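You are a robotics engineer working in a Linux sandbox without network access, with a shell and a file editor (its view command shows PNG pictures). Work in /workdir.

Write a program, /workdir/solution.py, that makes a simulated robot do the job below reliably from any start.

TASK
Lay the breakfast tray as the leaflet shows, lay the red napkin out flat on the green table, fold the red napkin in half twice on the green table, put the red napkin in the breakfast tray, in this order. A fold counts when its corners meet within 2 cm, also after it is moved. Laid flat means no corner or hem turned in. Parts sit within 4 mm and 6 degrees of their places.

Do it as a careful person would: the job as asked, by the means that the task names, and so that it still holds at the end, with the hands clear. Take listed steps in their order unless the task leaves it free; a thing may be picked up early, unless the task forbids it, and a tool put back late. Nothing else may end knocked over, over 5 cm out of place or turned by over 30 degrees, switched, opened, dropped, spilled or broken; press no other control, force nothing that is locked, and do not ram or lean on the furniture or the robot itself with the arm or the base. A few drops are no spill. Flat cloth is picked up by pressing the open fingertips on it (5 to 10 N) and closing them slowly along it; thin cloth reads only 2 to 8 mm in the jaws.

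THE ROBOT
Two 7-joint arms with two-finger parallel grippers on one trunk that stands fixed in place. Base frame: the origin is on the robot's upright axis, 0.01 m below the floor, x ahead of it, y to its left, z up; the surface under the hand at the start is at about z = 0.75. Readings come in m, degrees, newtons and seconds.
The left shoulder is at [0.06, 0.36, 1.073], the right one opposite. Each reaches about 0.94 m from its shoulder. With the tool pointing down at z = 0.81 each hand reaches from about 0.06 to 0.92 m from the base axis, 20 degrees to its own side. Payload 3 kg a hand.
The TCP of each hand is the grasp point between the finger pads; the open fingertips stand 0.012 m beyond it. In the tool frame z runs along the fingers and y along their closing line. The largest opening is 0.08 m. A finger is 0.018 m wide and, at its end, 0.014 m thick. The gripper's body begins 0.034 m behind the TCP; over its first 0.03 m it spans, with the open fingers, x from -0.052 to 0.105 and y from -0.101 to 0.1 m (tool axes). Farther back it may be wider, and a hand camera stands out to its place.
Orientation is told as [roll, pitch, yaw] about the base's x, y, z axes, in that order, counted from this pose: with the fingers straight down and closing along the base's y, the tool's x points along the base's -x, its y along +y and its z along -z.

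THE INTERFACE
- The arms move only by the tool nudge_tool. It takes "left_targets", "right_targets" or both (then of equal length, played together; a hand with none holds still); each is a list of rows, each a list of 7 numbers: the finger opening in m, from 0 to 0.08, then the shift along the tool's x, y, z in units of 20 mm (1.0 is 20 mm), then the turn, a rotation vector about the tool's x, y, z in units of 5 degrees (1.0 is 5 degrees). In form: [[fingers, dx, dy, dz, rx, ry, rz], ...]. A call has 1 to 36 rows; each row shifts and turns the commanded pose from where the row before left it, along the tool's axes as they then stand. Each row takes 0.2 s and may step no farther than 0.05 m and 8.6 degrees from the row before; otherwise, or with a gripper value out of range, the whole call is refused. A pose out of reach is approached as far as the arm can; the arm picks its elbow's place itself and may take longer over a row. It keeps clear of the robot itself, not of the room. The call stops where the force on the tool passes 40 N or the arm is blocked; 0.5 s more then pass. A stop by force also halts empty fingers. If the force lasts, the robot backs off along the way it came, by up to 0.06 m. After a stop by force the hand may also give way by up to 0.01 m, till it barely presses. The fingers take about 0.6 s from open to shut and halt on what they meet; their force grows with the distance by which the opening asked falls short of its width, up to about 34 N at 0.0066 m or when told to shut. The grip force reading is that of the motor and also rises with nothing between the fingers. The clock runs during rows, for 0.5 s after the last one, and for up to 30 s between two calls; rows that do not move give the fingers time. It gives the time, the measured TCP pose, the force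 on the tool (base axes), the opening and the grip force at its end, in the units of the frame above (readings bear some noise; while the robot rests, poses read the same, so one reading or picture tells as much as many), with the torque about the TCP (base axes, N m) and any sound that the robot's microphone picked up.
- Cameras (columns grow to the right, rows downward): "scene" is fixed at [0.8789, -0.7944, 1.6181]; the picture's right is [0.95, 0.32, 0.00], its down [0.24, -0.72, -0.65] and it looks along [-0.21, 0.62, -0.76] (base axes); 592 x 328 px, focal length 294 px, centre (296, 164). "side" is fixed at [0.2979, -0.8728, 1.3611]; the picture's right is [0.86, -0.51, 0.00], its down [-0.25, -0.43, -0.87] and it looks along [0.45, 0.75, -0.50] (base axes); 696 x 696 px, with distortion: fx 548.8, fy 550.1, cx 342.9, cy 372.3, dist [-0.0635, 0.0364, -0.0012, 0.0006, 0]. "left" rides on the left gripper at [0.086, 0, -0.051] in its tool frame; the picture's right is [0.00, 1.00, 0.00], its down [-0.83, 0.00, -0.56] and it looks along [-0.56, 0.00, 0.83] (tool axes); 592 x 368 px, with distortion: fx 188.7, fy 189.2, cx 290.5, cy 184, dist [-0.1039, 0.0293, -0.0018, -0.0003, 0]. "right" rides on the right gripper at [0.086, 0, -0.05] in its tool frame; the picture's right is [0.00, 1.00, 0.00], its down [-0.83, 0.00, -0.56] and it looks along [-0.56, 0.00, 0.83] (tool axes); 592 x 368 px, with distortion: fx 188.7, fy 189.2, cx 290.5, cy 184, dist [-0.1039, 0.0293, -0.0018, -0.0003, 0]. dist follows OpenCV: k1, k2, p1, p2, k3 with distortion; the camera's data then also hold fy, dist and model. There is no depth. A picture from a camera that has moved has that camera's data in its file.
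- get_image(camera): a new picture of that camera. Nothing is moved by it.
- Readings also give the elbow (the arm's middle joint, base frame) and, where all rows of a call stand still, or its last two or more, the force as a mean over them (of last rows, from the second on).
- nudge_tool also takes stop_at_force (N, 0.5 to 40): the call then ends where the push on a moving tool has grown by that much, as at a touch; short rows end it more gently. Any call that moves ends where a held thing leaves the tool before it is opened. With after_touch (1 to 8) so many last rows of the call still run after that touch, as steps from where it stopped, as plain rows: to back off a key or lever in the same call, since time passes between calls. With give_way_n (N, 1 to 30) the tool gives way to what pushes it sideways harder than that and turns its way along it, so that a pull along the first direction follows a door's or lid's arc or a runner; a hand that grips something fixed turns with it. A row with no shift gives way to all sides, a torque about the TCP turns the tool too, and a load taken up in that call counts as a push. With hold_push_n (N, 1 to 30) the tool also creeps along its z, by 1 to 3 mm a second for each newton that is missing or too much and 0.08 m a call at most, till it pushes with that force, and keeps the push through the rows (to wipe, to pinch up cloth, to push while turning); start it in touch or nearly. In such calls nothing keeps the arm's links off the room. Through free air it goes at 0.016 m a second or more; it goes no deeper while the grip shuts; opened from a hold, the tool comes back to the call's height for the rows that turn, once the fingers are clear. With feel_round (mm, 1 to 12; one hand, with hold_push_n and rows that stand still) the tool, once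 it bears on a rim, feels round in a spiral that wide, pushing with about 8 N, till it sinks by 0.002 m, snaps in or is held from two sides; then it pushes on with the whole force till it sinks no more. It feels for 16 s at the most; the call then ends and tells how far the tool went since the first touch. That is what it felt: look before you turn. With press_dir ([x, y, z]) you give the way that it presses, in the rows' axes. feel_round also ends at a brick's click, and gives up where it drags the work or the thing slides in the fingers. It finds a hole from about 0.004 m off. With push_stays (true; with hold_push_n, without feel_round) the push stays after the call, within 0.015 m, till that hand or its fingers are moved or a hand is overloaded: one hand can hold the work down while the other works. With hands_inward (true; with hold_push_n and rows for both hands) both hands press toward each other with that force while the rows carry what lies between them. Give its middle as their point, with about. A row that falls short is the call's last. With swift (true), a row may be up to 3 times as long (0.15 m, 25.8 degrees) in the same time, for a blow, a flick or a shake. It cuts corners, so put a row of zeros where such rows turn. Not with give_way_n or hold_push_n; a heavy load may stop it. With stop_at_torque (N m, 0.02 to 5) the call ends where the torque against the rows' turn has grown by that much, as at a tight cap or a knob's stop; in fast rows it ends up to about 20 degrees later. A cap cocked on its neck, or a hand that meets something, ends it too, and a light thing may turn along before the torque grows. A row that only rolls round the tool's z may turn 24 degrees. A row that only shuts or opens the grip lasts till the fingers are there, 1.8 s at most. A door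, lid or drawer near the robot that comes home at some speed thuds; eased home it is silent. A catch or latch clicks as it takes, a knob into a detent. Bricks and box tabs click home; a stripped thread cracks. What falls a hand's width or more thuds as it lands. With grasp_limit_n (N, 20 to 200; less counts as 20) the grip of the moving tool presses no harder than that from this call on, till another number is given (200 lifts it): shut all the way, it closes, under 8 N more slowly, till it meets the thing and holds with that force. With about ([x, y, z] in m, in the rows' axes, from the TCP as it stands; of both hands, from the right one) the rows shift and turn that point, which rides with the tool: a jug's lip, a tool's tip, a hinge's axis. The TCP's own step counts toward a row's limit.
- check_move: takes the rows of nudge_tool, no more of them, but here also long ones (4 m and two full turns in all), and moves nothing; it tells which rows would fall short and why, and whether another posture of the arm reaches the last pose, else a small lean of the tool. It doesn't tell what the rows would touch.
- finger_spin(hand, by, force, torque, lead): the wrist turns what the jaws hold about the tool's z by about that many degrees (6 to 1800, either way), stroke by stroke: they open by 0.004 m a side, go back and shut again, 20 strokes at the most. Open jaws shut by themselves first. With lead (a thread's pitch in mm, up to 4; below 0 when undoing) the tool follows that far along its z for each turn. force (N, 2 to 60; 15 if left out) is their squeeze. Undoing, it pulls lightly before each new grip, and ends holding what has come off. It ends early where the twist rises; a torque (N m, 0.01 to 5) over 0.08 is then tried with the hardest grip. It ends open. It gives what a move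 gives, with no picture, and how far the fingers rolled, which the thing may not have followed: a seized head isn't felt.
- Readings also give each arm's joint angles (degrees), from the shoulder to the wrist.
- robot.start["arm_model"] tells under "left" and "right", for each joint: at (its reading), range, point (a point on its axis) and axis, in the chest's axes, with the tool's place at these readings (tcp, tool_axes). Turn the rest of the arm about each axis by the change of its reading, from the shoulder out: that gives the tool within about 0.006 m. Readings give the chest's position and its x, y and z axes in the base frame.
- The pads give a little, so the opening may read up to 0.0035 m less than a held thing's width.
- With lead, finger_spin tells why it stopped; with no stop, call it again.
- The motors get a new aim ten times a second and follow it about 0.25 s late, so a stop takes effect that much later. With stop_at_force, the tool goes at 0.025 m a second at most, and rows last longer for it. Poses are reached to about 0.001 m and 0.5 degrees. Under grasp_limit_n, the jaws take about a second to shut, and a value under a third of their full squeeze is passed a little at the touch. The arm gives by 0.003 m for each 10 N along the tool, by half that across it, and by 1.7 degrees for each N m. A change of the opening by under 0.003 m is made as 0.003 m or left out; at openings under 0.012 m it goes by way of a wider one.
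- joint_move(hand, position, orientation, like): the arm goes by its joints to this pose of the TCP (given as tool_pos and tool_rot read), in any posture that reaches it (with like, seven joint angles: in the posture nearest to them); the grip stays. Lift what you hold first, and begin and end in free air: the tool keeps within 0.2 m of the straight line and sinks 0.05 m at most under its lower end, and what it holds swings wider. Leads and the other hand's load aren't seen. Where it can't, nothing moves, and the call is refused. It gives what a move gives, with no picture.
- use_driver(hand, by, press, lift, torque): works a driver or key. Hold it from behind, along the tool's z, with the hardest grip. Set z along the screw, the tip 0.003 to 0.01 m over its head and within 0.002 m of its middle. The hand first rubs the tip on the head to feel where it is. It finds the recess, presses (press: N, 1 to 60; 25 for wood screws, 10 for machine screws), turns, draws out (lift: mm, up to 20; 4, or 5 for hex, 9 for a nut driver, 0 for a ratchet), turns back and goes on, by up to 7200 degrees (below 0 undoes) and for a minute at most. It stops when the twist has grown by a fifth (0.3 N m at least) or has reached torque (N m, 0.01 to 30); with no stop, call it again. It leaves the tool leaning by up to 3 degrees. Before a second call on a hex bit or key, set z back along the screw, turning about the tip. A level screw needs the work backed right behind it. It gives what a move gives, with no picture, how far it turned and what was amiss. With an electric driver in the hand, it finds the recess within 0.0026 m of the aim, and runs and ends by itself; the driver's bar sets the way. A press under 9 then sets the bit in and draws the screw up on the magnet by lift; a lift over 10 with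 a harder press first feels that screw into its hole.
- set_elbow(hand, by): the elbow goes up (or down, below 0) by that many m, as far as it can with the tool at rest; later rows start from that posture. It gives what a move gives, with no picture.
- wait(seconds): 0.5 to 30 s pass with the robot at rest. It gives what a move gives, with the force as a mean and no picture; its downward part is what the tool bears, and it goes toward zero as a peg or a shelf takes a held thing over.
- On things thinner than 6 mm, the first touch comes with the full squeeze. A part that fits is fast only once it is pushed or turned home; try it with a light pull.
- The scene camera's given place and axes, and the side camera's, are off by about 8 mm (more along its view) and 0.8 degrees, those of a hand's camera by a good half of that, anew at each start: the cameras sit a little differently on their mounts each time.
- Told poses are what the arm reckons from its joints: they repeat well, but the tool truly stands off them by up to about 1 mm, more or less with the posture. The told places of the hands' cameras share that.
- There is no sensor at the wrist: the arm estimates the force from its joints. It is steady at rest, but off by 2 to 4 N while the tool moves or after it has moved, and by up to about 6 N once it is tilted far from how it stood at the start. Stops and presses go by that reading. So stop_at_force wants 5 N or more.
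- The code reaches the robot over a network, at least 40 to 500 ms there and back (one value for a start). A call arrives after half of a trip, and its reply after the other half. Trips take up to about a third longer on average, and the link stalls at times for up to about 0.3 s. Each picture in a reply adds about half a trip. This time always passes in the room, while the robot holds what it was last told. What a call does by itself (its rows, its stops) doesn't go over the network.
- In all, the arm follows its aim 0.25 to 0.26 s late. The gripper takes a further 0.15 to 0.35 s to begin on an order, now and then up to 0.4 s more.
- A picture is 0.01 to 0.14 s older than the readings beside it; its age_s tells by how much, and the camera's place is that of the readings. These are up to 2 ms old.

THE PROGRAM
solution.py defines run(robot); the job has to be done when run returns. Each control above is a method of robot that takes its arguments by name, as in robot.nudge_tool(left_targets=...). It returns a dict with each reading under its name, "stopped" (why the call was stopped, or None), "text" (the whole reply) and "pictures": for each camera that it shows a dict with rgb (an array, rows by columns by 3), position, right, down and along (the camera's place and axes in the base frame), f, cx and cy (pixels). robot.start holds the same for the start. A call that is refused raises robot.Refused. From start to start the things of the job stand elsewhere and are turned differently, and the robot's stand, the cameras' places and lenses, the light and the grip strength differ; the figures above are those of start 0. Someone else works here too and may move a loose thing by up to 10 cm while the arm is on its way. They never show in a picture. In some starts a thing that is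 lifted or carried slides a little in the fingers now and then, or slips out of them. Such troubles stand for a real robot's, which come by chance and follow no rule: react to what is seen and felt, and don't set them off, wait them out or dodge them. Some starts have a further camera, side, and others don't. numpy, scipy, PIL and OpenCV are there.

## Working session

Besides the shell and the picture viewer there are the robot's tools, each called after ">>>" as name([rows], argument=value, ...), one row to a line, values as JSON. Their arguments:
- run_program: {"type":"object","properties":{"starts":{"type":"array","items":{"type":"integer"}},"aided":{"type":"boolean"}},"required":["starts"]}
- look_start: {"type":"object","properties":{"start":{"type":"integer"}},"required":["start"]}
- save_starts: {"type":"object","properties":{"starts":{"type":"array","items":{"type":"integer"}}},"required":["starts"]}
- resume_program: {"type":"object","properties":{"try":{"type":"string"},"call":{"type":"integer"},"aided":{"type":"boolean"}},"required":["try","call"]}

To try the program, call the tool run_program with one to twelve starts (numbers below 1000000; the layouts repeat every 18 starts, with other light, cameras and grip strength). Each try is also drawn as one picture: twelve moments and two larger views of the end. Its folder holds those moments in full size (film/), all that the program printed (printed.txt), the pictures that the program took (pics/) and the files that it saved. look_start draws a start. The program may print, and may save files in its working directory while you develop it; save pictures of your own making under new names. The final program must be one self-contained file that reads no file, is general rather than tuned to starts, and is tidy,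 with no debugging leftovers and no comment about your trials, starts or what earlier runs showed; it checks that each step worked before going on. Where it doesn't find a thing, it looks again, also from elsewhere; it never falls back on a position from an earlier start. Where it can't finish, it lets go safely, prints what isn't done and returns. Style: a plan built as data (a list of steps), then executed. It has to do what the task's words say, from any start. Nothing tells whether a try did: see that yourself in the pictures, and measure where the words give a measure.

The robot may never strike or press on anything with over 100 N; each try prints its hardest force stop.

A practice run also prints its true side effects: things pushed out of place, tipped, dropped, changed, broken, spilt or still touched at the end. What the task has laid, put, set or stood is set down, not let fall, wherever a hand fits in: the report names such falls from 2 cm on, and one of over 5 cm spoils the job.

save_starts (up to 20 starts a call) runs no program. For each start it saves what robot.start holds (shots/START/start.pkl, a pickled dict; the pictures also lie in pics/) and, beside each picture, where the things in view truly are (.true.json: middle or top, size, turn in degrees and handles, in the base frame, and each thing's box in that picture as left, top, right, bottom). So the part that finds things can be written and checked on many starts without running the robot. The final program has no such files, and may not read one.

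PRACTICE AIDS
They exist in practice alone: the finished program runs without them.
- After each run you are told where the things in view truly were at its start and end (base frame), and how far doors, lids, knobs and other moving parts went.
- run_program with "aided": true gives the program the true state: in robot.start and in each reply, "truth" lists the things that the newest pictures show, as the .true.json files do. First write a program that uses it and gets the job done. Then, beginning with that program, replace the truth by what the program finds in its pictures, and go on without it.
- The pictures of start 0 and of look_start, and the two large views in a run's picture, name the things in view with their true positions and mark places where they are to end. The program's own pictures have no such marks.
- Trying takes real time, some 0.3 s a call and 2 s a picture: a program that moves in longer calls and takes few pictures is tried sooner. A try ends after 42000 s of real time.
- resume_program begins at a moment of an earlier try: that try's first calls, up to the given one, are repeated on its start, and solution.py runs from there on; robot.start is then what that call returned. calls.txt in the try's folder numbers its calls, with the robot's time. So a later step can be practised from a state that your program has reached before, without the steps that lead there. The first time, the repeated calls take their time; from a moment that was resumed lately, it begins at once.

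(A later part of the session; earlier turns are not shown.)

```bash
cd /workdir && cat src/50_arms.py src/60_bench.py src/80_cloth.py
```

```text
# ---------------------------------------------------------------- moving the arms

ROW_TIME, MAX_ROWS = 0.2, 36
MIDDLE_YAW = {"left": -60.0, "right": 60.0}
WRIST_BEHIND_TCP, WRIST_OFFSET, WRIST_REACH = 0.207, 0.088, (0.23, 0.705)
SQUEEZE, FIRM = 22, 200


def other(hand):
    return HANDS[1 - HANDS.index(hand)]


class Arms:
    """Moves the tools through poses given in the base frame, and takes the hands' pictures."""

    def __init__(self, robot):
        self.robot = robot
        self.state = robot.wait(seconds=0.5)
        self.aim = {hand: self.measured(hand) for hand in HANDS}
        self.gap = {hand: self.opening(hand) for hand in HANDS}
        self.mount = {}
        for hand in HANDS:
            picture = robot.get_image(camera=hand)["pictures"][hand]
            self.mount[hand] = Mount(inverse(tool_frame(self.aim[hand])) @ camera_frame(picture))
        chest = frame(np.array(self.state["chest axes"]).T, self.state["chest position"])
        self.shoulder = {"left": placed(chest, [0.06, 0.36, 0]), "right": placed(chest, [0.06, -0.36, 0])}

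    def measured(self, hand):
        return self.unwound(hand, np.r_[self.state[hand + "_tool_pos"], self.state[hand + "_tool_rot"]])

    def opening(self, hand):
        return float(np.clip(self.state[hand + "_finger_gap"], 0, OPEN))

    def is_gripping(self, hand):
        """Whether the fingers, told to shut, stay apart on something solid."""
        self.rest(1.5)
        return self.gap[hand] == 0 and self.opening(hand) > 0.015

    def force(self, hand):
        return np.array(self.state[hand + "_force"], float)

    @staticmethod
    def unwound(hand, p):
        """The pose with its yaw counted the way round that this wrist can turn."""
        return np.r_[p[:5], wrapped(p[5], MIDDLE_YAW[hand])]

    def ease(self, hand, p):
        """About how far the pose lies within the arm's range; below zero it is out of reach."""
        tool = tool_frame(p)
        pointing = tool[:3, 2]
        flange = tool[:3, 3] - WRIST_BEHIND_TCP * pointing - self.shoulder[hand]
        outward = unit(flange - (flange @ pointing) * pointing)
        stretch = norm(flange - WRIST_OFFSET * outward)
        twist = np.degrees(np.arctan2(tool[:3, 1] @ outward, -tool[:3, 0] @ outward))
        twist = abs(wrapped(twist + 45 * np.sign(MIDDLE_YAW[hand])))
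        forearm = np.degrees(np.arccos(np.clip((stretch ** 2 + 0.0476) / (0.786 * stretch), -1, 1)))
        bend = angle_between(flange - WRIST_OFFSET * outward, pointing) - forearm - 12
        return min(stretch - WRIST_REACH[0], WRIST_REACH[1] - stretch, (145 - twist) / 500, (bend + 22) / 500)

    def steps(self, paths, speed):
        """For each hand, its aim and then one pose a row along its path; the hands keep time."""
        stops = {hand: [self.aim[hand]] + [self.unwound(hand, p) for p in path] for hand, path in paths.items()}
        legs = np.array([np.diff(way, axis=0) for way in stops.values()])
        rows = np.maximum(norm(legs[..., :3]) / (speed * ROW_TIME), abs(legs[..., 3:]).sum(-1) / 8.4)
        counts = np.maximum(np.ceil(rows.max(axis=0) - 1e-6), 1).astype(int)
        return {hand: np.vstack([way[0]] + [np.linspace(a, b, n + 1)[1:] for a, b, n in zip(way, way[1:], counts)])
                for hand, way in stops.items()}

    def rows(self, hand, poses):
        frames = [tool_frame(p) for p in poses]
        changes = [inverse(a) @ b for a, b in zip(frames, frames[1:])]
        return [np.r_[self.gap[hand], change[:3, 3] / 0.02,
                      Rotation.from_matrix(change[:3, :3]).as_rotvec(degrees=True) / 5].tolist()
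                for change in changes]

    def can_follow(self, hand, path):
        poses = self.steps({hand: path}, 0.24)[hand]
        poses = poses[np.unique(np.linspace(0, len(poses) - 1, MAX_ROWS).round().astype(int))]
        return "would fall short" not in self.robot.check_move(**{hand + "_targets": self.rows(hand, poses)})["text"]

    def follow(self, paths, speed, **options):
        """Play the paths; gives why the robot stopped on the way, or None."""
        steps = self.steps(paths, speed)
        for first in range(0, len(next(iter(steps.values()))) - 1, MAX_ROWS):
            chunk = {hand: poses[first:first + MAX_ROWS + 1] for hand, poses in steps.items()}
            self.state = self.robot.nudge_tool(
                **{hand + "_targets": self.rows(hand, poses) for hand, poses in chunk.items()}, **options)
            arrived = [self.take_aim(hand, poses) for hand, poses in chunk.items()]
            if self.state["stopped"] or not all(arrived):
                return self.state["stopped"] or "the arm fell short"
        return None

    def take_aim(self, hand, poses):
        """Keep track of the commanded pose after a call; tells whether the tool got to the last pose."""
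        now = self.measured(hand)
        miss = now - poses[-1]
        close = norm(miss[:3]) < 0.003 and norm(miss[3:]) < 1.5 and not self.state["stopped"]
        self.aim[hand] = poses[-1] + (0.15 if close else 1.0) * miss
        return norm(miss[:3]) < 0.012 and norm(miss[3:]) < 5

    def move(self, paths, speed=0.24, **options):
        stopped = self.follow(paths, speed, **options)
        if stopped:
            raise Setback(stopped)

    def go(self, hand, *poses, speed=0.24):
        self.move({hand: poses}, speed)

    def touch(self, hand, goal, force=6, speed=0.012):
        """Move toward the goal till the tool meets something; tells whether it did."""
        return self.follow({hand: [goal]}, speed, stop_at_force=force) is not None

    def jaws(self, gaps, rows=1, pause=0, slides=None, **options):
        """After a pause of rows, bring the fingers of these hands to these openings over so many rows,
        while the hands slide that far along their closing lines."""
        targets = {}
        for hand, gap in gaps.items():
            table = np.zeros((pause + rows, 7))
            table[:, 0] = np.r_[[self.gap[hand]] * pause, np.linspace(self.opening(hand), gap, rows + 1)[1:]]
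            table[pause:, 2] = slides[hand] / rows / 0.02 if slides else 0
            targets[hand + "_targets"] = table.tolist()
        self.state = self.robot.nudge_tool(**targets, **options)
        self.gap.update(gaps)
        self.aim.update({hand: self.measured(hand) for hand in slides or ()})

    def rest(self, seconds):
        self.state = self.robot.wait(seconds=seconds)

    def look(self, hand):
        return View(self.robot.get_image(camera=hand)["pictures"][hand], self.mount[hand], self.opening(hand))


# ---------------------------------------------------------------- the workplace

SIDE = {"left": 1.0, "right": -1.0}
TALL, LOW, HEAP = 0.28, 0.02, 0.07
OVER_THINGS = 0.13
STANDPOINTS = [[(0.0, 0.0, 0.34), (0.09, 0.08, 0.34)],
               [(-0.06, -0.08, 0.3), (0.12, 0.0, 0.24)],
               [(-0.05, 0.14, 0.24), (0.12, 0.15, 0.24), (0.0, -0.12, 0.34)]]


class Bench:
    """The arms, and what is known of the table and of the things on it."""

    def __init__(self, robot):
        self.robot, self.arms = robot, Arms(robot)
        self.table = self.table_half = self.tray = self.chart = self.heights = None
        self.views, self.parts, self.laid = [], {}, set()

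    @property
    def top(self):
        return self.table[2, 3]

    def get_bearings(self):
        """Find the table and the tray, and calibrate the hands' cameras."""
        arms = self.arms
        if min(arms.gap.values()) < OPEN:
            arms.jaws(dict.fromkeys(HANDS, OPEN))
        first = [arms.look(hand) for hand in HANDS]
        scene = View(self.robot.get_image(camera="scene")["pictures"]["scene"])
        self.table, self.table_half = find_table(first + [scene], 0.75)
        views = self.look_from_above()
        for pair in zip(first, views):
            calibrate_on_pads(pair)
        self.table, self.table_half = find_table(views, self.top)
        tray = find_tray(views, Chart(views, self.table, self.table_half - 0.02, 0.003))
        views += self.look_at_tray(tray)
        self.tray = calibrate_on_tray(views, tray)
        if support(views[2:], tray_outline, self.tray)[0] < 0.3:
            raise Setback("the tray could not be measured")
        self.table, self.table_half = find_table(views[:2], self.tray[2, 3])
        self.map_table(views[:2])

    def look_from_above(self, ahead=0.0, aside=0.0, height=0.34):
        x, y = min(self.table[0, 3] - 0.08, 0.56) + ahead, self.table[1, 3] + 0.02 + aside
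        self.travel({hand: pose([x - (hand == "right") * max(ahead, 0), y + 0.24 * SIDE[hand], self.top + height],
                                0, 20) for hand in HANDS})
        return [self.arms.look(hand) for hand in HANDS]

    def look_at_tray(self, tray):
        views = []
        for point, yaw, lean in (([0.05, 0, 0.15], 0, 15), ([0.06, 0.05, 0.13], 60, 0)):
            self.arms.go("right", pose(placed(tray, point), bearing(tray[:, 0]) + yaw, lean))
            views.append(self.arms.look("right"))
        return views

    def survey(self, standpoints):
        """Look over the whole table, measure the tray and chart what stands where."""
        views = [view for standpoint in standpoints for view in self.look_from_above(*standpoint)]
        if support(views, tray_border, self.tray)[0] < 0.4:
            tray = find_tray(views, Chart(views, self.table, self.table_half - 0.02, 0.003))
            tray[2, 3] = self.top
            self.note_tray(tray)
        close = self.look_at_tray(self.tray)
        for view, part in product(close, self.laid):
            view.ignore(placed(self.parts[part], part.skin))
        _, tray = best_shift(close, tray_outline, self.tray, square_of_shifts(0.006, 0.001))
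        self.note_tray(refined(close, tray_outline, tray, [0.003, 0.003, 0, 0, 0, 1], (4, 2)))
        self.map_table(views)

    def note_tray(self, tray):
        for part in self.laid:
            self.parts[part] = tray @ inverse(self.tray) @ self.parts[part]
        self.tray = tray

    def map_table(self, views):
        """Chart the table: how high the tray, the leaflet and other things stand on it."""
        self.views = views
        self.chart = chart = Chart(views, self.table, self.table_half - 0.012, 0.003)
        in_tray = placed(inverse(self.tray), chart.points)[..., :2]
        self.on_tray = (abs(in_tray) < TRAY_HALF + 0.004).all(-1)
        hollow = (abs(in_tray - TRAY_BED[:2]) < TRAY_BED_HALF).all(-1)
        hollow |= np.any([norm(in_tray - well[:2]) < 0.004 for well in WELLS], axis=0)
        self.ground = np.select([hollow, self.on_tray], [TRAY_FLOOR, TRAY_TOP])
        others = ~chart.bare & ~chart.cloth & ~self.on_tray
        self.tall = others & (chart.distance_to(chart.opened(others, 0.05)) < 0.025)
        leaning = np.minimum(LOW + 3.2 * chart.cell * np.cumsum(self.tall, axis=0), TALL)
        self.fixed = np.select([self.tall, chart.opened(others, 0.006)], [leaning, LOW], self.ground)
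        self.note_heights()

    def note_heights(self, without=None):
        """Make the maps of what a hand must stay above: with a narrow and with a wide berth."""
        heights = self.fixed.astype(np.float32)
        for part, where in sorted(self.parts.items(), key=lambda item: item[0] is not without):
            skin = placed(where, part.skin)
            apart = norm((self.chart.points - where[:3, 3])[..., :2]) - norm((skin - where[:3, 3])[:, :2]).max()
            if part is not without:
                heights[apart < 0] = skin[:, 2].max() - self.top
            elif skin[:, 2].min() < self.top + 0.003:
                heights[(apart < 0.03) & ~self.tall & ~self.on_tray] = 0
        self.heights = [cv2.dilate(heights, cv2.getStructuringElement(cv2.MORPH_ELLIPSE, (n, n))) for n in (3, 7, 13)]

    def clearance(self, points, berth=0):
        return (points[..., 2] - self.top - self.chart.read(self.heights[berth], points)).min()

    def route(self, hand, goal, height):
        """Up, across and down to the goal, in a bow toward the robot if something tall is in the way."""
        start, goal = self.arms.aim[hand], self.arms.unwound(hand, goal)
        up, over = (at_height(p, max(p[2], self.top + height)) for p in (start, goal))
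        for bow in (0.0, 0.06, 0.12, 0.2):
            back = np.r_[-bow * self.table[:3, 0], 0, 0, 0]
            way = [up, 0.8 * up + 0.2 * over + back, 0.2 * up + 0.8 * over + back, over]
            passed = np.vstack([np.linspace(a, b, 8)[1:] for a, b in zip(way, way[1:])])[2:-3]
            if self.heights is None or min(self.clearance(placed(tool_frame(p), HAND_BODY), 1) for p in passed) > 0:
                break
        return way + [goal]

    def travel(self, goals, height=OVER_THINGS, speed=0.24):
        self.arms.move({hand: self.route(hand, goal, height) for hand, goal in goals.items()}, speed)

    def parked(self, hand):
        return pose([0.36, 0.54 * SIDE[hand], self.top + 0.34])

    def send(self, hand, goal, **options):
        """Bring one hand to the goal and the other one out of its way."""
        idle = other(hand)
        if norm(self.arms.aim[idle][:2] - goal[:2]) < 0.3:
            self.travel({idle: self.parked(idle)})
        self.travel({hand: goal, idle: self.parked(idle)}, **options)




# ---------------------------------------------------------------- seeing and holding the napkin

NAPKIN = 0.36
PINCH_GAP, PINCH_PUSH = 0.04, 8
EDGE_STEP = 0.002

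# A corner's sides are the directions in which the outline leaves it: onward and backward.
Corner = namedtuple("Corner", "point sides angle bluntness")


def line_through(points):
    middle = points.mean(axis=0)
    direction = np.linalg.svd(points - middle, full_matrices=False)[2][0]
    return middle, direction * np.sign(direction @ (points[-1] - points[0]))


class Sheet:
    """The napkin's outline as it shows from above."""

    def __init__(self, bench, views):
        self.chart = chart = Chart(views, shifted(bench.table, [0, 0, 0.003, 0, 0, 0]), bench.table_half + 0.05, 0.002)
        red = chart.opened(chart.closest["red"] & ~chart.bare, 0.002)
        fringe = (chart.closest["red"] | chart.closest["wood"]) & ~chart.bare & (chart.distance_to(red) < 0.007)
        found = patches(ndimage.binary_fill_holes(~chart.opened(~fringe, 0.004)))
        if not found or found[0].sum() * chart.cell ** 2 < 0.05 * NAPKIN ** 2:
            raise Setback("the napkin is nowhere to be seen")
        self.mask = found[0]
        self.share = self.mask.sum() * (chart.cell / NAPKIN) ** 2
        self.depth = chart.distance_to(~self.mask)
        self.middle = chart.points[self.mask].mean(axis=0)
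        cells = cv2.findContours(self.mask.astype(np.uint8), cv2.RETR_EXTERNAL, cv2.CHAIN_APPROX_NONE)[0][0]
        loop = ndimage.gaussian_filter1d(chart.point(cells[:, 0, ::-1]), 1, axis=0, mode="wrap")
        run = np.r_[0, np.cumsum(norm(np.diff(loop, axis=0)))]
        self.edge = np.array([np.interp(np.arange(0, run[-1], EDGE_STEP), run, c) for c in loop.T]).T
        self.edge += np.cross(unit(np.roll(self.edge, -2, axis=0) - np.roll(self.edge, 2, axis=0)), UP) * chart.cell / 2
        angles = angle_between(*(np.roll(self.edge, k, axis=0) - self.edge for k in (14, -14)))
        peaks = (angles == ndimage.minimum_filter1d(angles, 21, mode="wrap")) & (angles < 150)
        corners = [self.corner_at(k) for k in np.flatnonzero(peaks)]
        self.corners = [c for c in corners if np.cross(*c.sides)[2] > 0]

    def corner_at(self, k):
        lines = [line_through(self.edge[(k + way * np.arange(4, 24)) % len(self.edge)]) for way in (1, -1)]
        (a, onward), (b, backward) = lines
        meeting = a + onward * np.linalg.lstsq(np.c_[onward, -backward], b - a, rcond=None)[0][0]
        bluntness = norm(meeting - self.edge[k])
        return Corner(meeting if bluntness < 0.007 else self.edge[k], np.array([onward, backward]),
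                      angle_between(onward, backward), bluntness)

    def ends(self):
        """The two points of the outline that lie farthest apart."""
        apart = norm(self.edge[:, None] - self.edge)
        return self.edge[list(np.unravel_index(apart.argmax(), apart.shape))]

    def pinch_site(self, point, yaw, gap=PINCH_GAP, margin=0.007):
        """The place nearest to the point where both open fingertips stand on the cloth, or None."""
        sites = point + square_of_shifts(0.072, 0.003)
        tips = sites[:, None] + np.outer([-1, 0, 1], (gap / 2 + 0.007) * heading(yaw + 90))
        sites = sites[self.chart.read(self.depth, tips).min(axis=1) > margin]
        return sites[norm(sites - point).argmin()] if len(sites) else None

    def inward(self, point):
        near = self.mask & (norm(self.chart.points - point) < 0.04)
        return unit(self.chart.points[near].mean(axis=0) - point)


def look_at_napkin(bench, middle):
    yaw = bearing(bench.table[:, 0])
    bench.travel({hand: reaching(bench.arms, hand, at_height(middle, bench.top + 0.36)
                                 + 0.19 * SIDE[hand] * bench.table[:3, 1], yaw - 90 * SIDE[hand]) for hand in HANDS})
    return Sheet(bench, [bench.arms.look(hand) for hand in HANDS])


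def pinch(bench, grips, inner, gap=PINCH_GAP, push=PINCH_PUSH):
    """Press the open fingertips on the cloth in these poses and close them slowly."""
    arms = bench.arms
    arms.gap.update(dict.fromkeys(grips, gap))
    arms.move({hand: [reaching(arms, hand, at_height(arms.aim[hand][:3], bench.top + 0.3), p[5])]
               for hand, p in grips.items()})
    bench.travel({hand: raised(grips[hand], 0.04) if hand in grips else bench.parked(hand) for hand in HANDS})
    arms.follow({hand: [raised(p, 0.004)] for hand, p in grips.items()}, 0.025, stop_at_force=7)
    arms.jaws(dict.fromkeys(grips, 0.0), 12, 7, {hand: inner[hand] * gap / 2 for hand in grips},
              hold_push_n=push, grasp_limit_n=FIRM)
    arms.follow({hand: [raised(arms.aim[hand], 0.02)] for hand in grips}, 0.05)


def release(bench, hands):
    arms = bench.arms
    arms.jaws(dict.fromkeys(hands, 0.04), rows=4)
    arms.move({hand: [raised(arms.aim[hand], 0.07)] for hand in hands}, 0.1)
    arms.gap.update(dict.fromkeys(hands, OPEN))


def tipped(p, toward, angle):
    """The pose with its fingers swung by this angle from straight down toward a level direction."""
    return tool_pose(shifted(tool_frame(p), np.r_[0, 0, 0, angle * unit(np.cross(toward, UP))]))


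def reaching(arms, hand, point, yaw):
    """The pose at this point with the fingers down, or tipped outward as far as the arm's length asks."""
    outward = point - arms.shoulder[hand]
    poses = [tipped(pose(point, yaw), outward, tilt) for tilt in range(0, 61 if norm(outward[:2]) > 0.5 else 1, 3)]
    return max(poses, key=lambda p: min(arms.ease(hand, p), 0.01))


def lead(bench, ways, yaws, speed=0.2):
    """Lead the hands through these points."""
    bench.arms.move({hand: [reaching(bench.arms, hand, point, yaws[hand]) for point in way]
                     for hand, way in ways.items()}, speed)


def shake(bench, hands, stroke, times=3):
    arms = bench.arms
    arms.move({hand: [arms.aim[hand] + np.r_[stroke, 0, 0, 0], arms.aim[hand]] * times for hand in hands},
              0.74, swift=True)


def carried(p, motion):
    """The tool pose after a level motion, given as a frame."""
    return np.r_[placed(motion, p[:3]), p[3:5], p[5] + bearing(motion[:, 0])]


def pinches(bench, sheet, hand, point, motion):
    """The poses in which the hand can pinch the cloth by this point and take it through the motion."""
    options = []
    for yaw in MIDDLE_YAW[hand] + np.arange(-165, 166, 15):
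        site = sheet.pinch_site(point, yaw)
        if site is None or abs(yaw + bearing(motion[:, 0]) - MIDDLE_YAW[hand]) > 170:
            continue
        for lean in (0, 15, -15, 30, -30):
            grip = pose(at_height(site, bench.top + FINGERTIP), yaw, lean)
            ease = min(bench.arms.ease(hand, p) for p in (grip, carried(grip, motion)))
            if ease > 0 and all(bench.clearance(placed(tool_frame(p), HAND_BODY), 1) > 0.005
                                for p in (grip, carried(grip, motion))):
                options.append((norm(site - point) + abs(lean) / 2000 + abs(yaw - MIDDLE_YAW[hand]) / 20000, grip))
                break
    return options


def hands_fit(arms, left, right):
    """Whether in these poses the hands keep clear of each other and of the other one's arm."""
    bodies = [placed(tool_frame(p), HAND_BODY[::3]) for p in (left, right)]
    limbs = [np.linspace(arms.shoulder[hand][:2], p[:2], 12) for hand, p in zip(HANDS, (left, right))]
    return cdist(*bodies).min() > 0.035 and cdist(*limbs).min() > 0.14


def pinch_pair(bench, sheet, points, motion):
    """The best poses for the two hands to pinch the cloth by these points, or None."""
    options = [pinches(bench, sheet, hand, point, motion) for hand, point in zip(HANDS, points)]
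    for (_, left), (_, right) in sorted(product(*options), key=lambda pair: pair[0][0] + pair[1][0]):
        if hands_fit(bench.arms, left, right):
            return {"left": left, "right": right}
    return None
```

```bash
cd /workdir && cat dev/debug.py dev/cd.py dev/fx.py dev/x.py dev/r1.py
```

```text
# ======== development only ========
import pickle, time, traceback
np.set_printoptions(precision=4, suppress=True, linewidth=200)
TRUE = dict(zip(PARTS, ['blue juice glass', 'white egg cup', 'small honey jar', 'salt shaker', 'white egg']))
class Spy:
    me = None
    def __init__(s, robot):
        s.r = robot; s.start = robot.start; s.Refused = robot.Refused; s.n = 0; s.t = 0; s.truth = {}; Spy.me = s; s.last = None; s.pics = {}; s.f = open('log.txt', 'w'); s.t0 = time.time()
    def __getattr__(s, name):
        def call(**kw):
            r = getattr(s.r, name)(**kw); s.n += 1
            if 'time_s' in r: s.t = r['time_s']; s.last = r
            for t in r.get('truth') or []: s.truth[t['name'] + ('_top' if 'top' in t else '')] = t
            ex = [l for l in r['text'].split('\n') if not l.startswith(('left_', 'right_', 'chest', 'time_s', 'left joints', 'right joints', 'taken', 'stops so far')) and 'as much as was asked' not in l]
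            if ex and name != 'check_move': log('  !', name, str(ex)[:260])
            if name == 'get_image':
                c = kw['camera']; s.pics[s.n] = dict({k: v for k, v in r['pictures'][c].items() if k != 'rgb'}, cam=c, truth=dict(s.truth), read={k: v for k, v in (s.last or {}).items() if k not in ('text', 'truth', 'pictures')})
            return r
        return call
def log(*a):
    print(f'[{Spy.me.n} {Spy.me.t:.0f}s]', *a, file=Spy.me.f, flush=True)
def true_frame(part):
    t = Spy.me.truth.get(TRUE[part])
    return None if t is None else level_frame(t['centre'], t['yaw'] - 90, t['tilt'])
def fr(f): return None if f is None else f'{(f[:3, 3] * 1e3).round(1)} tilt {angle_between(f[:3, 2], UP):.1f}@{bearing(f[:, 2]):.0f}'
def trace(name, after=None, before=None, owner=None):
    fn = getattr(owner, name) if owner else globals()[name]
    def w(*a, **k):
        if before: log(name, '>', before(*a, **k))
        try: r = fn(*a, **k)
        except Setback as e:
            if not getattr(e, 'seen', 0): log('SETBACK in', name, e); e.seen = 1
            raise
        if after: log(name, after(r, *a, **k))
        return r
    setattr(owner, name, w) if owner else globals().__setitem__(name, w)
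def true_held(b, hand, part):
    t = true_frame(part)
    return None if t is None else inverse(tool_frame(b.arms.measured(hand))) @ t
trace('locate', lambda r, b, p: (p.name, [q.name[:5] for q in b.parts], fr(b.parts[p]), fr(true_frame(p))))
trace('plan_transfer', lambda r, b, p, g: (r.hand, round(float(r.cost), 1), r.take.round(3).tolist(), r.give.round(3).tolist(), 'direct' if r.goal is g else 'relay'))
trace('pick_up', lambda r, b, h, p, t: (fr(r), fr(true_held(b, h, p)), b.arms.opening(h)))
trace('check_hold', lambda r, b, h, p, held, v: ('same' if r is held else 'SLID ' + fr(r), fr(true_held(b, h, p)), b.arms.opening(h)))
trace('touch', lambda r, a, h, g, *x: (r, ((a.measured(h) - g)[:3] * 1e3).round(1).tolist(), a.force(h).tolist()), owner=Arms)
trace('seen_in_seat', lambda r, b, p, pl, h: ('goal', fr(seat(b, p, pl)), 'seen', fr(r), 'true', fr(true_frame(p))))
trace('lay_part')
BENCH = []
_init = Bench.__init__
def _keep(self, robot): _init(self, robot); BENCH.append(self)
Bench.__init__ = _keep
def spied(fn):
    def run(robot):
        spy = Spy(robot)
        try: fn(spy)
        except Exception: log(traceback.format_exc()); print(traceback.format_exc()[-400:])
        finally:
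            b = BENCH[-1]
            log('END real', round(time.time() - spy.t0))
            pickle.dump(dict(pics=spy.pics, mount={h: (m.told, m.error) for h, m in b.arms.mount.items()}, table=b.table, half=b.table_half, tray=b.tray), open('data.pkl', 'wb'))
    return run
import os
def tp(b, x, y, z=0.0): return placed(b.table, [x, y, z])
def intab(b, p): return (placed(inverse(b.table), p) * 1e3).round().astype(int).tolist()
def own(): return np.array(Spy.me.truth['red napkin']['own_corners'])
def nap(b):
    t = Spy.me.truth.get('red napkin')
    return t and (intab(b, t['own_corners']), t['lies_open'], round((t['top_z'] - b.top) * 1e3))
def hands(b): return [(h[0], intab(b, b.arms.measured(h)[:3]), round(b.arms.opening(h) * 1e3, 1), b.arms.force(h).round().tolist()) for h in HANDS]
def snap(b, cam='scene'):
    b.robot.get_image(camera=cam); log('snap', nap(b), hands(b))
_sheet = Sheet.__init__
def _sheet2(self, b, views, *a):
    _sheet(self, b, views, *a)
    c = self.chart; px = [v.project(c.points) for v in views]
    k = np.argmin([np.where(v.shows(p), norm(c.points - v.eye), 9) for v, p in zip(views, px)], axis=0)
    im = np.choose(k[..., None], [sample(v.rgb, p) for v, p in zip(views, px)]).astype(np.uint8).copy()
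    def cell(p): return tuple(int(q) for q in np.round((placed(inverse(c.frame), p)[:2] + c.half) / c.cell)[::-1])
    for p in self.edge[::3]: im[cell(p)[::-1]] = (255, 255, 0)
    for q in getattr(self, 'corners', []): cv2.circle(im, cell(q.point), 5, (0, 255, 255), 1)
    if 'red napkin' in Spy.me.truth:
        for p, col in zip(own(), [(255, 255, 255), (0, 0, 255), (0, 0, 0), (255, 0, 255)]): cv2.circle(im, cell(p), 3, col, -1)
    im = im[:310, 30:][::-1, ::-1].copy()
    cv2.putText(im, f'{Spy.me.n} {self.share:.2f}', (4, 14), 0, 0.5, (255, 255, 255), 1)
    cv2.imwrite(f'top_{Spy.me.n:04d}.png', im[..., ::-1])
    np.savez_compressed(f'mask_{Spy.me.n:04d}.npz', mask=self.mask, frame=c.frame, half=c.half, own=own() if 'red napkin' in Spy.me.truth else 0)
    log('sheet', round(self.share, 3), nap(b))
Sheet.__init__ = _sheet2
trace('pinch', lambda r, b, g, *a, **k: hands(b))
def restored(robot, src):
    b = Bench(robot); D = pickle.load(open(f'/workdir/runs/{src}/data.pkl', 'rb'))
    for h in HANDS: b.arms.mount[h].error = D['mount'][h][1]
    b.table, b.table_half, b.tray = D['table'], D['half'], D['tray']
    return b
def way(b, hand, pts, yaw): return [reaching(b.arms, hand, p, yaw) for p in pts]
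def corner_out(s, c, r=0.04):
    near = s.mask & (norm((s.chart.points - c)[..., :2]) < r)
    return unit((c - s.chart.points[near].mean(axis=0)) * [1, 1, 0])
def drop(b, *hs):
    b.arms.jaws(dict.fromkeys(hs, .04), 3); b.arms.move({h: [raised(b.arms.aim[h], .06)] for h in hs}, .1)
def clear_parts(b):
    a = b.arms; spots = [tp(b, x, .465) for x in (-.17, -.1, -.03, .04, .11)]
    order = sorted(PARTS, key=lambda p: -p.height if p is not EGG else 0)
    for part, spot in zip(order, spots):
        t = true_frame(part); g = grip_point(part, t); a.gap['left'] = OPEN
        yaw = wrapped(bearing(t[:, 2]), -40, 180) if not is_upright(t) else -20
        try:
            a.go('left', *b.route('left', pose(g, yaw), .13)); a.jaws({'left': 0.0})
            a.go('left', *b.route('left', reaching(a, 'left', at_height(spot, g[2] + .001 + .02 * (part is EGG)), bearing(b.table[:, 0])), .16))
        except Setback as e: log('clear', e)
        a.jaws({'left': OPEN})
    b.map_table(b.look_from_above())
def one_hand(b, s, c, M, hand='left'):
    a = b.arms; Y = bearing(b.table[:, 0]); i = s.inward(c); sg = SIDE[hand]; ey = b.table[:3, 1] * sg
    pinch(b, {hand: pose(c + .022 * i, wrapped(bearing(i), -50 * sg, 180))})
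    y = {hand: Y - 90 * sg}
    lead(b, {hand: [at_height(c, b.top + .15), M + UP * .53]}, y)
    shake(b, [hand], -.1 * UP); shake(b, [hand], .09 * ey); snap(b)
    lead(b, {hand: np.linspace(M + .25 * ey + UP * .5, M - .23 * ey + UP * .02, 5)}, y, .17)
    release(b, [hand]); return M - .23 * ey
def squareness(c): return np.exp(-((c.angle - 90) / 15) ** 2 - (c.bluntness / .005) ** 2)
def pair_score(c, d):
    L = norm(c.point - d.point)
    return sum(squareness(p) * (1 + 2 * np.exp(-(angle_between(p.sides, q.point - p.point).min() / 18) ** 2)) for p, q in ((c, d), (d, c))) + 4 * min(L, .36) / .36
def two_hands(b, grips, motion, body, M, height=.42):
    a = b.arms; ex, ey = b.table[:3, 0], b.table[:3, 1]
    pinch(b, grips)
    if min(a.opening(h) for h in HANDS) < .0007: raise Setback('missed')
    end = {h: carried(grips[h], motion) for h in HANDS}; yaws = {h: end[h][5] for h in HANDS}
    w = norm(end['left'][:3] - end['right'][:3])
    a.move({h: [reaching(a, h, at_height(a.aim[h][:3], b.top + .3), a.aim[h][5])] for h in HANDS})
    mid = sum(a.aim[h][:3] for h in HANDS) / 2; b0 = bearing(a.aim['left'][:3] - a.aim['right'][:3]); turn = wrapped(bearing(ey) - b0)
    yaws = {h: grips[h][5] + turn for h in HANDS}
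    a.move({h: [reaching(a, h, mid + t * (M + UP * height - mid) + SIDE[h] * heading(b0 + t * turn) * w / 2, grips[h][5] + t * turn) for t in np.linspace(0, 1, 6)[1:]] for h in HANDS})
    shake(b, HANDS, -.08 * UP, 2)
    r = a.follow({h: [reaching(a, h, M + UP * height + SIDE[h] * ey * .24, yaws[h])] for h in HANDS}, .008, stop_at_force=5)
    w2 = norm(a.measured('left')[:3] - a.measured('right')[:3]); log('stretch', round(w, 3), round(w2, 3), hands(b)); w2 -= .012
    lead(b, {h: [M + UP * height + SIDE[h] * ey * w2 / 2] for h in HANDS}, yaws)
    shake(b, HANDS, -.09 * ex, 2); a.rest(1)
    snap(b)
    lead(b, {h: np.vstack([M + .22 * body * ex + UP * height, np.linspace(M + .2 * body * ex + UP * .33, M - .17 * body * ex + UP * .016, 5)]) + SIDE[h] * ey * w2 / 2 for h in HANDS}, yaws, .15)
    release(b, HANDS)
    return [a.aim[h][:3] for h in HANDS]
def miss(pairs):
    o = own(); return [((o[i] - o[j]) @ BENCH[-1].table[:3, :3] * 1e3).round().astype(int).tolist() for i, j in pairs]
def shot(b, cam):
    im = np.array(b.robot.get_image(camera=cam)['pictures'][cam]['rgb'], np.uint8)
    im = cv2.resize(im, (500, 500))[120:420, 100:460] if cam == 'side' else im[20:320, 70:430] if cam == 'scene' else cv2.resize(im[:340, 86:494], (360, 300))
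    cv2.imwrite(f'shot_{Spy.me.n:04d}.png', im[..., ::-1]); log('shot', nap(b), [round(b.arms.opening(h) * 1e3, 1) for h in HANDS])
class Held:
    def __init__(s, b, hs, E): s.b = b; s.held = {h: carried(at_height(b.arms.aim[h], b.top), inverse(E)) for h in hs}
    def go(s, F, *stops, speed=.12, **o):
        a = s.b.arms
        def at(h, x, z, y=0): p = carried(s.held[h] + [x, y, z, 0, 0, 0], F); return reaching(a, h, p[:3], p[5])
        return a.follow({h: [at(h, *q) for q in stops] for h in s.held}, speed, **o)
    def lay(s, G, H, drag=.04, z=.026):
        a = s.b.arms
        s.go(G, (-H - drag, H + .03)); a.rest(1); shot(s.b, 'side')
        s.go(G, (-H, H - .01), (-.02, z + .01), (-.01, z), speed=.08); shot(s.b, list(s.held)[0])
        a.jaws(dict.fromkeys(s.held, .03), 3)
        s.go(G, (.03, z + .002), (.04, .07), speed=.06); a.gap.update(dict.fromkeys(s.held, OPEN))
def quad(b, s, yaw):
    F, half = s.chart.rectangle(s.mask); F = level_frame(at_height(F[:3, 3], b.top), wrapped(bearing(F[:, 0]), yaw, 90))
    c = [s.edge[(placed(inverse(F), s.edge) @ [*sd, 0]).argmax()] for sd in ((1, 1), (-1, 1), (-1, -1), (1, -1))]
    return np.array([at_height(min([q.point for q in s.corners], key=lambda q: norm(q - p)), b.top) for p in c])
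def fold1(b, M, th, gap=.05):
    Y = bearing(b.table[:, 0])
    s = look_at_napkin(b, M); q = quad(b, s, Y); m = [(q[0] + q[1]) / 2, (q[2] + q[3]) / 2]; y = bearing(m[0] - m[1]) - 90; E = level_frame(q.mean(0), y); W = norm(m[0] - m[1]) / 2
    pinch(b, {h: pose(placed(E, [0, (W - .018) * SIDE[h], .012]), y - 90 * SIDE[h]) for h in HANDS}, dict.fromkeys(HANDS, 0), gap)
    H = Held(b, HANDS, E); H.go(E, (0, .21)); H.go(level_frame(M, Y + th / 2), (-.1, .21)); H.lay(level_frame(M + .09 * heading(Y + th), Y + th), .17)
    log('FOLD1', miss([(0, 1), (3, 2)]))
def fold2(b, M, th, gap=.06, push=10, ins=(.028, .016)):
    Y = bearing(b.table[:, 0]) + th
    s = look_at_napkin(b, M); q = quad(b, s, Y); m = [(q[0] + q[1]) / 2, (q[2] + q[3]) / 2]; y = bearing(m[0] - m[1]) - 90; E = level_frame(q.mean(0), y); W = norm(m[0] - m[1]) / 2
    pinch(b, {h: pose(placed(E, [0, (W - i) * SIDE[h], .015]), y - 90 * SIDE[h]) for h, i in zip(HANDS, ins)}, dict.fromkeys(HANDS, 0), gap, push); shot(b, 'left'); shot(b, 'right')
    H = Held(b, HANDS, E); H.go(E, (0, .21)); H.lay(level_frame(M + .09 * heading(Y), Y), .165, z=.03)
    s = look_at_napkin(b, M); log('FOLD2', miss([(0, 2), (1, 2), (3, 2)])); return s
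def to_tray(b, s, th, gap=.045, inset=.012, z=.11):
    Y = bearing(b.table[:, 0]) + th; q = quad(b, s, Y); a = b.arms
    E = level_frame((q[0] + q[3]) / 2, bearing(q[0] - q[3]) - 90)
    pinch(b, {'right': pose(placed(E, [-inset, 0, .019]), bearing(E[:, 0]) + 90)}, {'right': 1}, gap); shot(b, 'right')
    G = level_frame(placed(b.tray, TRAY_BED + [0, -.095, 0]), bearing(b.tray[:, 0]) - 90)
    H = Held(b, ['right'], E); H.go(E, (-.02, z)); H.go(G, (-.26, z)); shot(b, 'scene'); H.go(G, (-.1, z), speed=.08); shot(b, 'scene'); H.go(G, (0, .035), speed=.06); shot(b, 'right')
    a.jaws({'right': .03}, 3); H.go(G, (.03, .037), (.04, .08), speed=.06)
    a.go('right', pose(placed(b.tray, [0, 0, .2]), 0)); shot(b, 'right'); log('TRAY', miss([(0, 2), (1, 2), (3, 2)]))
@spied
def run(robot):
    b = restored(robot, '015_start8'); M = tp(b, -.14, .1)
    fold1(b, M, 45); s = fold2(b, M, -45); to_tray(b, s, -45)
@spied
def run(robot):
    b = Bench(robot); b.get_bearings(); log('top', b.top, Spy.me.truth['green table_top'], fr(b.tray), bearing(b.table[:, 0]))
    for part, place in zip(PARTS, (0, 1, 2, 3, CUP)):
        for k in range(6):
            try: lay_part(b, part, place); break
            except Setback as e:
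                print(e)
                b.arms.jaws(dict.fromkeys(HANDS, OPEN))
        else: return
    b.arms.jaws(dict.fromkeys(HANDS, OPEN))
    b.survey(STANDPOINTS[0]); print('laid')
```

```bash
cd /workdir && cat fv.py mont.py lg.sh tops.py && cat src/40_world.py && python3 fv.py 025_start8 && cat runs/025_start8/log.txt | tail -40
```

```text
import sys,glob,numpy as np
from PIL import Image
from mont import mont
# fv.py RUN [cols scale from to]
d=glob.glob(f'runs/{sys.argv[1]}*')[0]; A=sys.argv[2:]+[4,1,1,999][len(sys.argv)-2:]
P=sorted(glob.glob(d+'/shot_*')+glob.glob(d+'/top_*'),key=lambda f:f[-8:])[int(A[2]):int(A[3])]
mont([np.array(Image.open(f))[10:,40:400] if 'top_' in f else f for f in P],'pics/a.png',int(A[0]),float(A[1]))
import sys,glob
from PIL import Image
def mont(files,out,cols=2,scale=1.0):
    ims=[Image.open(f).convert('RGB') if isinstance(f,str) else Image.fromarray(f) for f in files]
    ims=[i.resize((int(i.width*scale),int(i.height*scale)),Image.BICUBIC) for i in ims]
    w=max(i.width for i in ims);h=max(i.height for i in ims)
    M=Image.new('RGB',(w*min(cols,len(ims)),h*((len(ims)+cols-1)//cols)))
    for k,i in enumerate(ims): M.paste(i,((k%cols)*w,(k//cols)*h))
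    M.save(out)
if __name__=='__main__':
    mont(sys.argv[3:],'/workdir/pics/a.png',int(sys.argv[1]),float(sys.argv[2]))
#!/bin/sh
# lg.sh run start from to : compact log
sed -n "${3:-1},${4:-999}p" runs/$1_start$2/log.txt | sed "s/np.float64//g; s/[',]//g; s/  */ /g; s/tilt /t/g; s/; the commanded pose is now the measured one//" | grep -v "touch (False" | cut -c1-${W:-170}
import sys,glob,os
from PIL import Image
from mont import mont
import numpy as np
# tops.py PATTERN cols scale [from [to]] : one row (or more) per run
d=sys.argv[1]; cols=int(sys.argv[2]); sc=float(sys.argv[3]); sl=slice(*[int(a) for a in sys.argv[4:]],*([None] if len(sys.argv)<6 else []))
ims=[]
for dd in sorted(glob.glob(f'runs/{d}'),key=lambda x:int(x.split('start')[1])):
    row=[np.array(Image.open(f))[15:,40:400] for f in sorted(glob.glob(dd+'/top_*.png'))[sl]]
    ims+=row+[np.zeros((295,360,3),np.uint8)]*(-len(row)%cols)
mont(ims,'pics/a.png',cols,sc)
# ---------------------------------------------------------------- finding things

class Chart:
    """A level grid of cells with, for each colour, the number of views that show it there."""

    def __init__(self, views, where, half, cell):
        self.frame, self.half, self.cell = where, np.asarray(half, float), cell
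        cells = np.indices(np.round(2 * self.half / cell).astype(int) + 1)
        self.points = self.point(np.moveaxis(cells, 0, -1))
        colours = [view.colours(self.points) for view in views]
        self.count = {name: np.sum([c[name] for c in colours], axis=0) for name in colours[0]}
        self.bare = self.count["green"] > 0
        self.covered = ~self.bare & (self.count["seen"] > 0)
        range_if_seen = [np.where(c["seen"], norm(self.points - view.eye), np.inf)
                         for c, view in zip(colours, views)]
        self.closest = {name: np.choose(np.argmin(range_if_seen, axis=0), [c[name] for c in colours])
                        for name in colours[0]}
        self.cloth = self.covered & (2 * self.count["red"] > self.count["seen"])

    def point(self, cells):
        flat = np.asarray(cells, float) * self.cell - self.half
        return placed(self.frame, np.concatenate([flat, np.zeros_like(flat[..., :1])], -1))

    def read(self, layer, points, outside=0):
        cells = np.round((placed(inverse(self.frame), points)[..., :2] + self.half) / self.cell).astype(int)
        inside = np.clip(cells, 0, np.array(layer.shape) - 1)
        return np.where((inside == cells).all(-1), layer[inside[..., 0], inside[..., 1]], outside)

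    def distance_to(self, mask):
        return ndimage.distance_transform_edt(~mask) * self.cell if mask.any() else np.ones(mask.shape)

    def opened(self, mask, radius):
        """The mask without whatever is narrower than twice the radius."""
        return mask & (self.distance_to(self.distance_to(~mask) > radius) <= radius + self.cell)

    def rectangle(self, mask):
        """The smallest rectangle round the mask: its frame, x along the short side, and half sizes."""
        corners = self.point(cv2.boxPoints(cv2.minAreaRect(np.argwhere(mask).astype(np.float32))))
        short, long = sorted(np.diff(corners[:3], axis=0), key=norm)
        return level_frame(corners.mean(axis=0), wrapped(bearing(short), 0, 180)), norm([short, long]) / 2


def patches(mask):
    """The connected patches of a mask, the largest first."""
    labels, _ = ndimage.label(mask)
    sizes = np.bincount(labels.ravel())[1:]
    return [labels == k + 1 for k in np.argsort(-sizes)[:24]]


def square_of_shifts(reach, step):
    ticks = np.arange(-reach, reach + step / 2, step)
    return np.array(list(product(ticks, ticks, [0.0])))


def best_shift(views, shape, where, shifts):
    scores = support(views, shape, where, shifts)
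    return scores.max(), shifted(where, np.r_[shifts[scores.argmax()], 0, 0, 0])


MOUNT_SPREAD = [0.006] * 3 + [0.5] * 3


def pad_term(view, error):
    return view, pad_outline, lambda x: inverse(view.mount.told @ shifted(np.eye(4), error(x)))


def calibrate_on_pads(views):
    """Find how far a hand's camera sits off its told place from where it shows the open fingers."""
    mount, outline = views[0].mount, pad_outline(None)
    errors = box(*[(-0.016, 0.016)] * 3, 0.0013)
    back = inverse(mount.told)
    pixels, out = views[0].trace(placed(back, outline.points) - errors[:, None], outline.tangents @ back[:3, :3].T)
    light = np.log(np.max([view.rgb.mean(axis=2) for view in views], axis=0) + 10)
    contrast = np.minimum(sample(light, pixels + 2.5 * out) - sample(light, pixels - 2.5 * out), 0.5)
    rough = np.r_[errors[contrast.mean(axis=1).argmax()], 0, 0, 0]
    mount.error = rough + fit([pad_term(view, lambda x: rough + x) for view in views], MOUNT_SPREAD, (4, 2))
    for view in views:
        view.settle()


def calibrate_on_tray(views, tray):
    """Refine both cameras' mounts and the tray's frame together; gives the latter."""
    mounts = list({id(view.mount): view.mount for view in views}.values())
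    terms = []
    for view in views:
        def error(x, mount=view.mount):
            return mount.error + x[6:].reshape(-1, 6)[mounts.index(mount)]

        def to_camera(x, view=view, error=error):
            return inverse(view.told @ shifted(np.eye(4), error(x))) @ shifted(tray, x)

        terms += [pad_term(view, error), (view, tray_outline, to_camera)]
    found = fit(terms, [0.01, 0.01, 0.01, 0, 0, 2] + MOUNT_SPREAD * len(mounts), (5, 2.5))
    for mount, change in zip(mounts, found[6:].reshape(-1, 6)):
        mount.error = mount.error + change
    for view in views:
        view.settle()
    return shifted(tray, found)


def find_table(views, height):
    """The green table's frame and half sizes."""
    chart = Chart(views, level_frame([0.7, 0, height]), (0.7, 1.0), 0.005)
    green = patches(chart.opened(2 * chart.count["green"] > chart.count["seen"], 0.012))
    if not green or green[0].sum() * chart.cell ** 2 < 0.1:
        raise Setback("the green table is not in view")
    return chart.rectangle(green[0])


def find_tray(views, chart):
    """The tray's frame: on the table under its middle, x toward the wells."""
    found = patches(chart.opened(chart.covered & ~chart.cloth, 0.03))
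    if not found:
        raise Setback("the tray is not in view")
    crosswise, _ = chart.rectangle(max(found, key=lambda patch: (chart.count["wood"][patch] > 0).sum()))
    shifts = np.vstack([square_of_shifts(0.018, 0.003) + UP * z for z in np.arange(-0.03, 0.031, 0.01)])
    _, tray = max((best_shift(views, tray_border, crosswise @ level_frame([0, 0, 0], 90 + turn), shifts)
                   for turn in (-2, 0, 2)), key=lambda result: result[0])
    tray = refined(views, tray_border, tray, [0.02, 0.02, 0.02, 0, 0, 3], (6, 3))
    tray = max((tray, tray @ level_frame([0, 0, 0], 180)), key=lambda f: support(views, well_rims, f)[0])
    if support(views, tray_border, tray)[0] < 0.3:
        raise Setback("the tray is not in view")
    return tray


def on_surface(part, point, direction=None):
    """The frame of a part that stands on this point or, given its top's direction, lies there."""
    if direction is None:
        return level_frame(point + UP * part.height / 2)
    return level_frame(point + UP * part.lying[1], direction, part.lying[0])


def likeness(views, part, where):
    """How well edges and colour agree with the part being in this frame, from 0 to 1."""
    colours = [view.colours(placed(where, 0.7 * part.skin)) for view in views]
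    seen = sum((c["seen"] & ~c["red"]).sum() for c in colours)
    share = sum(c[part.colour].sum() for c in colours) / max(seen, 0.3 * len(part.skin))
    return support(views, part.outline, where)[0] * min(1.0, 0.3 + 2 * share)


def is_propped(views, egg):
    """Whether there is a rest, and not the bare table, round the foot of an upright egg."""
    colours = [view.colours(placed(egg, circle(0.025, 0.014 - EGG_IN_REST, 24)[0])) for view in views]
    return np.mean([c["green"] for c in colours]) < 0.15


def best_lie(views, part, spots, fallen=False):
    """The likeliest frame of the part with its middle over one of the spots, and its likeness."""
    middle = spots.mean(axis=0)
    lies = [level_frame(middle + UP * EGG_IN_REST) if part is EGG else on_surface(part, middle)]
    if part is EGG or fallen:
        lies += [on_surface(part, middle, direction) for direction in range(0, 360, 20)]
    tried = [best_shift(views, part.outline, lie, spots - middle) for lie in lies]
    results = []
    for _, where in tried[:1] + sorted(tried[1:], key=lambda result: -result[0])[:2]:
        where = refined(views, part.outline, where, [0.004, 0.004, 0, 0, 0, 20], (3, 2, 2))
        if part is not EGG or where[2, 2] < 0.5 or is_propped(views, where):
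            results.append((likeness(views, part, where) * (1 if part is EGG or where[2, 2] > 0.5 else 0.8), where))
    return max(results, key=lambda result: result[0])


def find_parts(views, places, parts, least, fallen):
    """The frames of those of the parts that show at these places, each a set of points of the ground."""
    guesses = [(*best_lie(views, part, spots, fallen), part) for part, spots in product(parts, places)]
    frames = {}
    for score, where, part in sorted(guesses, key=lambda guess: -guess[0]):
        if score > least and part not in frames and all(norm(f[:2, 3] - where[:2, 3]) > 0.032
                                                        for f in frames.values()):
            frames[part] = where
    return frames


[6 212s] sheet 1.055 ([[-307, 281, 6], [58, 293, 1], [82, -65, 1], [-280, -89, 1]], 0.99, 11)
[11 233s] pinch [('l', [-124, 266, 30], 1.9, [0.0, 1.0, 0.0]), ('r', [-100, -59, 29], 1.9, [-0.0, 2.0, -0.0])]
[16 241s] shot ([[-365, 157, 42], [-355, 145, 24], [-90, -109, 21], [-101, -101, 24]], 0.09, 206) [1.9, 1.9]
[18 246s] shot ([[-326, 195, 4], [-328, 179, 1], [-63, -83, 1], [-77, -80, 1]], 0.48, 33) [1.9, 1.9]
[20 255s] FOLD1 [[2, 16, 2], [-13, 4, 0]]
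[23 258s] sheet 0.532 ([[-327, 191, 3], [-329, 174, 1], [-63, -83, 1], [-76, -79, 1]], 0.52, 19)
[28 283s] pinch [('l', [-92, 149, 29], 3.0, [-2.0, -3.0, -1.0]), ('r', [-184, 55, 29], 3.0, [2.0, 2.0, -2.0])]
[29 283s] shot ([[-308, 167, 4], [-311, 159, 1], [-71, -60, 1], [-85, -51, 1]], 0.42, 39) [3.0, 3.0]
[30 283s] shot ([[-308, 167, 4], [-311, 159, 1], [-71, -60, 1], [-85, -51, 1]], 0.42, 39) [3.0, 3.0]
[34 289s] shot ([[-288, 131, 18], [-288, 129, 17], [-227, 126, 25], [-236, 126, 47]], 0.1, 204) [3.0, 3.0]
[36 294s] shot ([[-261, 102, 1], [-258, 92, 1], [-153, 21, 1], [-156, 33, 2]], 0.28, 41) [3.0, 3.0]
[41 301s] sheet 0.302 ([[-246, 89, 1], [-242, 78, 1], [-122, 12, 1], [-123, 24, 2]], 0.3, 54)
[41 301s] FOLD2 [[-124, 77, 0], [-120, 66, 0], [-1, 12, 1]]
[46 317s] pinch [('l', [-350, 634, 340], 79.9, [1.0, -1.0, 0.0]), ('r', [-50, 10, 32], 1.9, [-1.0, 1.0, -1.0])]
[47 317s] shot ([[-247, 92, 1], [-242, 80, 1], [-123, 32, 1], [-121, 43, 2]], 0.29, 53) [79.9, 1.9]
[50 322s] shot ([[-306, 33, 1], [-247, 85, 1], [-190, -41, 1], [-200, -129, 1]], 0.33, 113) [79.9, 1.9]
[52 325s] shot ([[-328, -139, 1], [-243, -3, 1], [-193, -115, 1], [-231, -221, 11]], 0.34, 113) [79.9, 1.9]
[54 328s] shot ([[-307, -186, 14], [-289, -79, 1], [-157, -147, 1], [-234, -266, 9]], 0.36, 65) [79.9, 1.9]
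[58 333s] shot ([[-307, -186, 14], [-289, -78, 1], [-157, -147, 1], [-234, -265, 9]], 0.36, 62) [79.9, 30.0]
[58 333s] TRAY [[-150, -39, 13], [-132, 69, 0], [-76, -118, 8]]
[58 333s] END real 290
```

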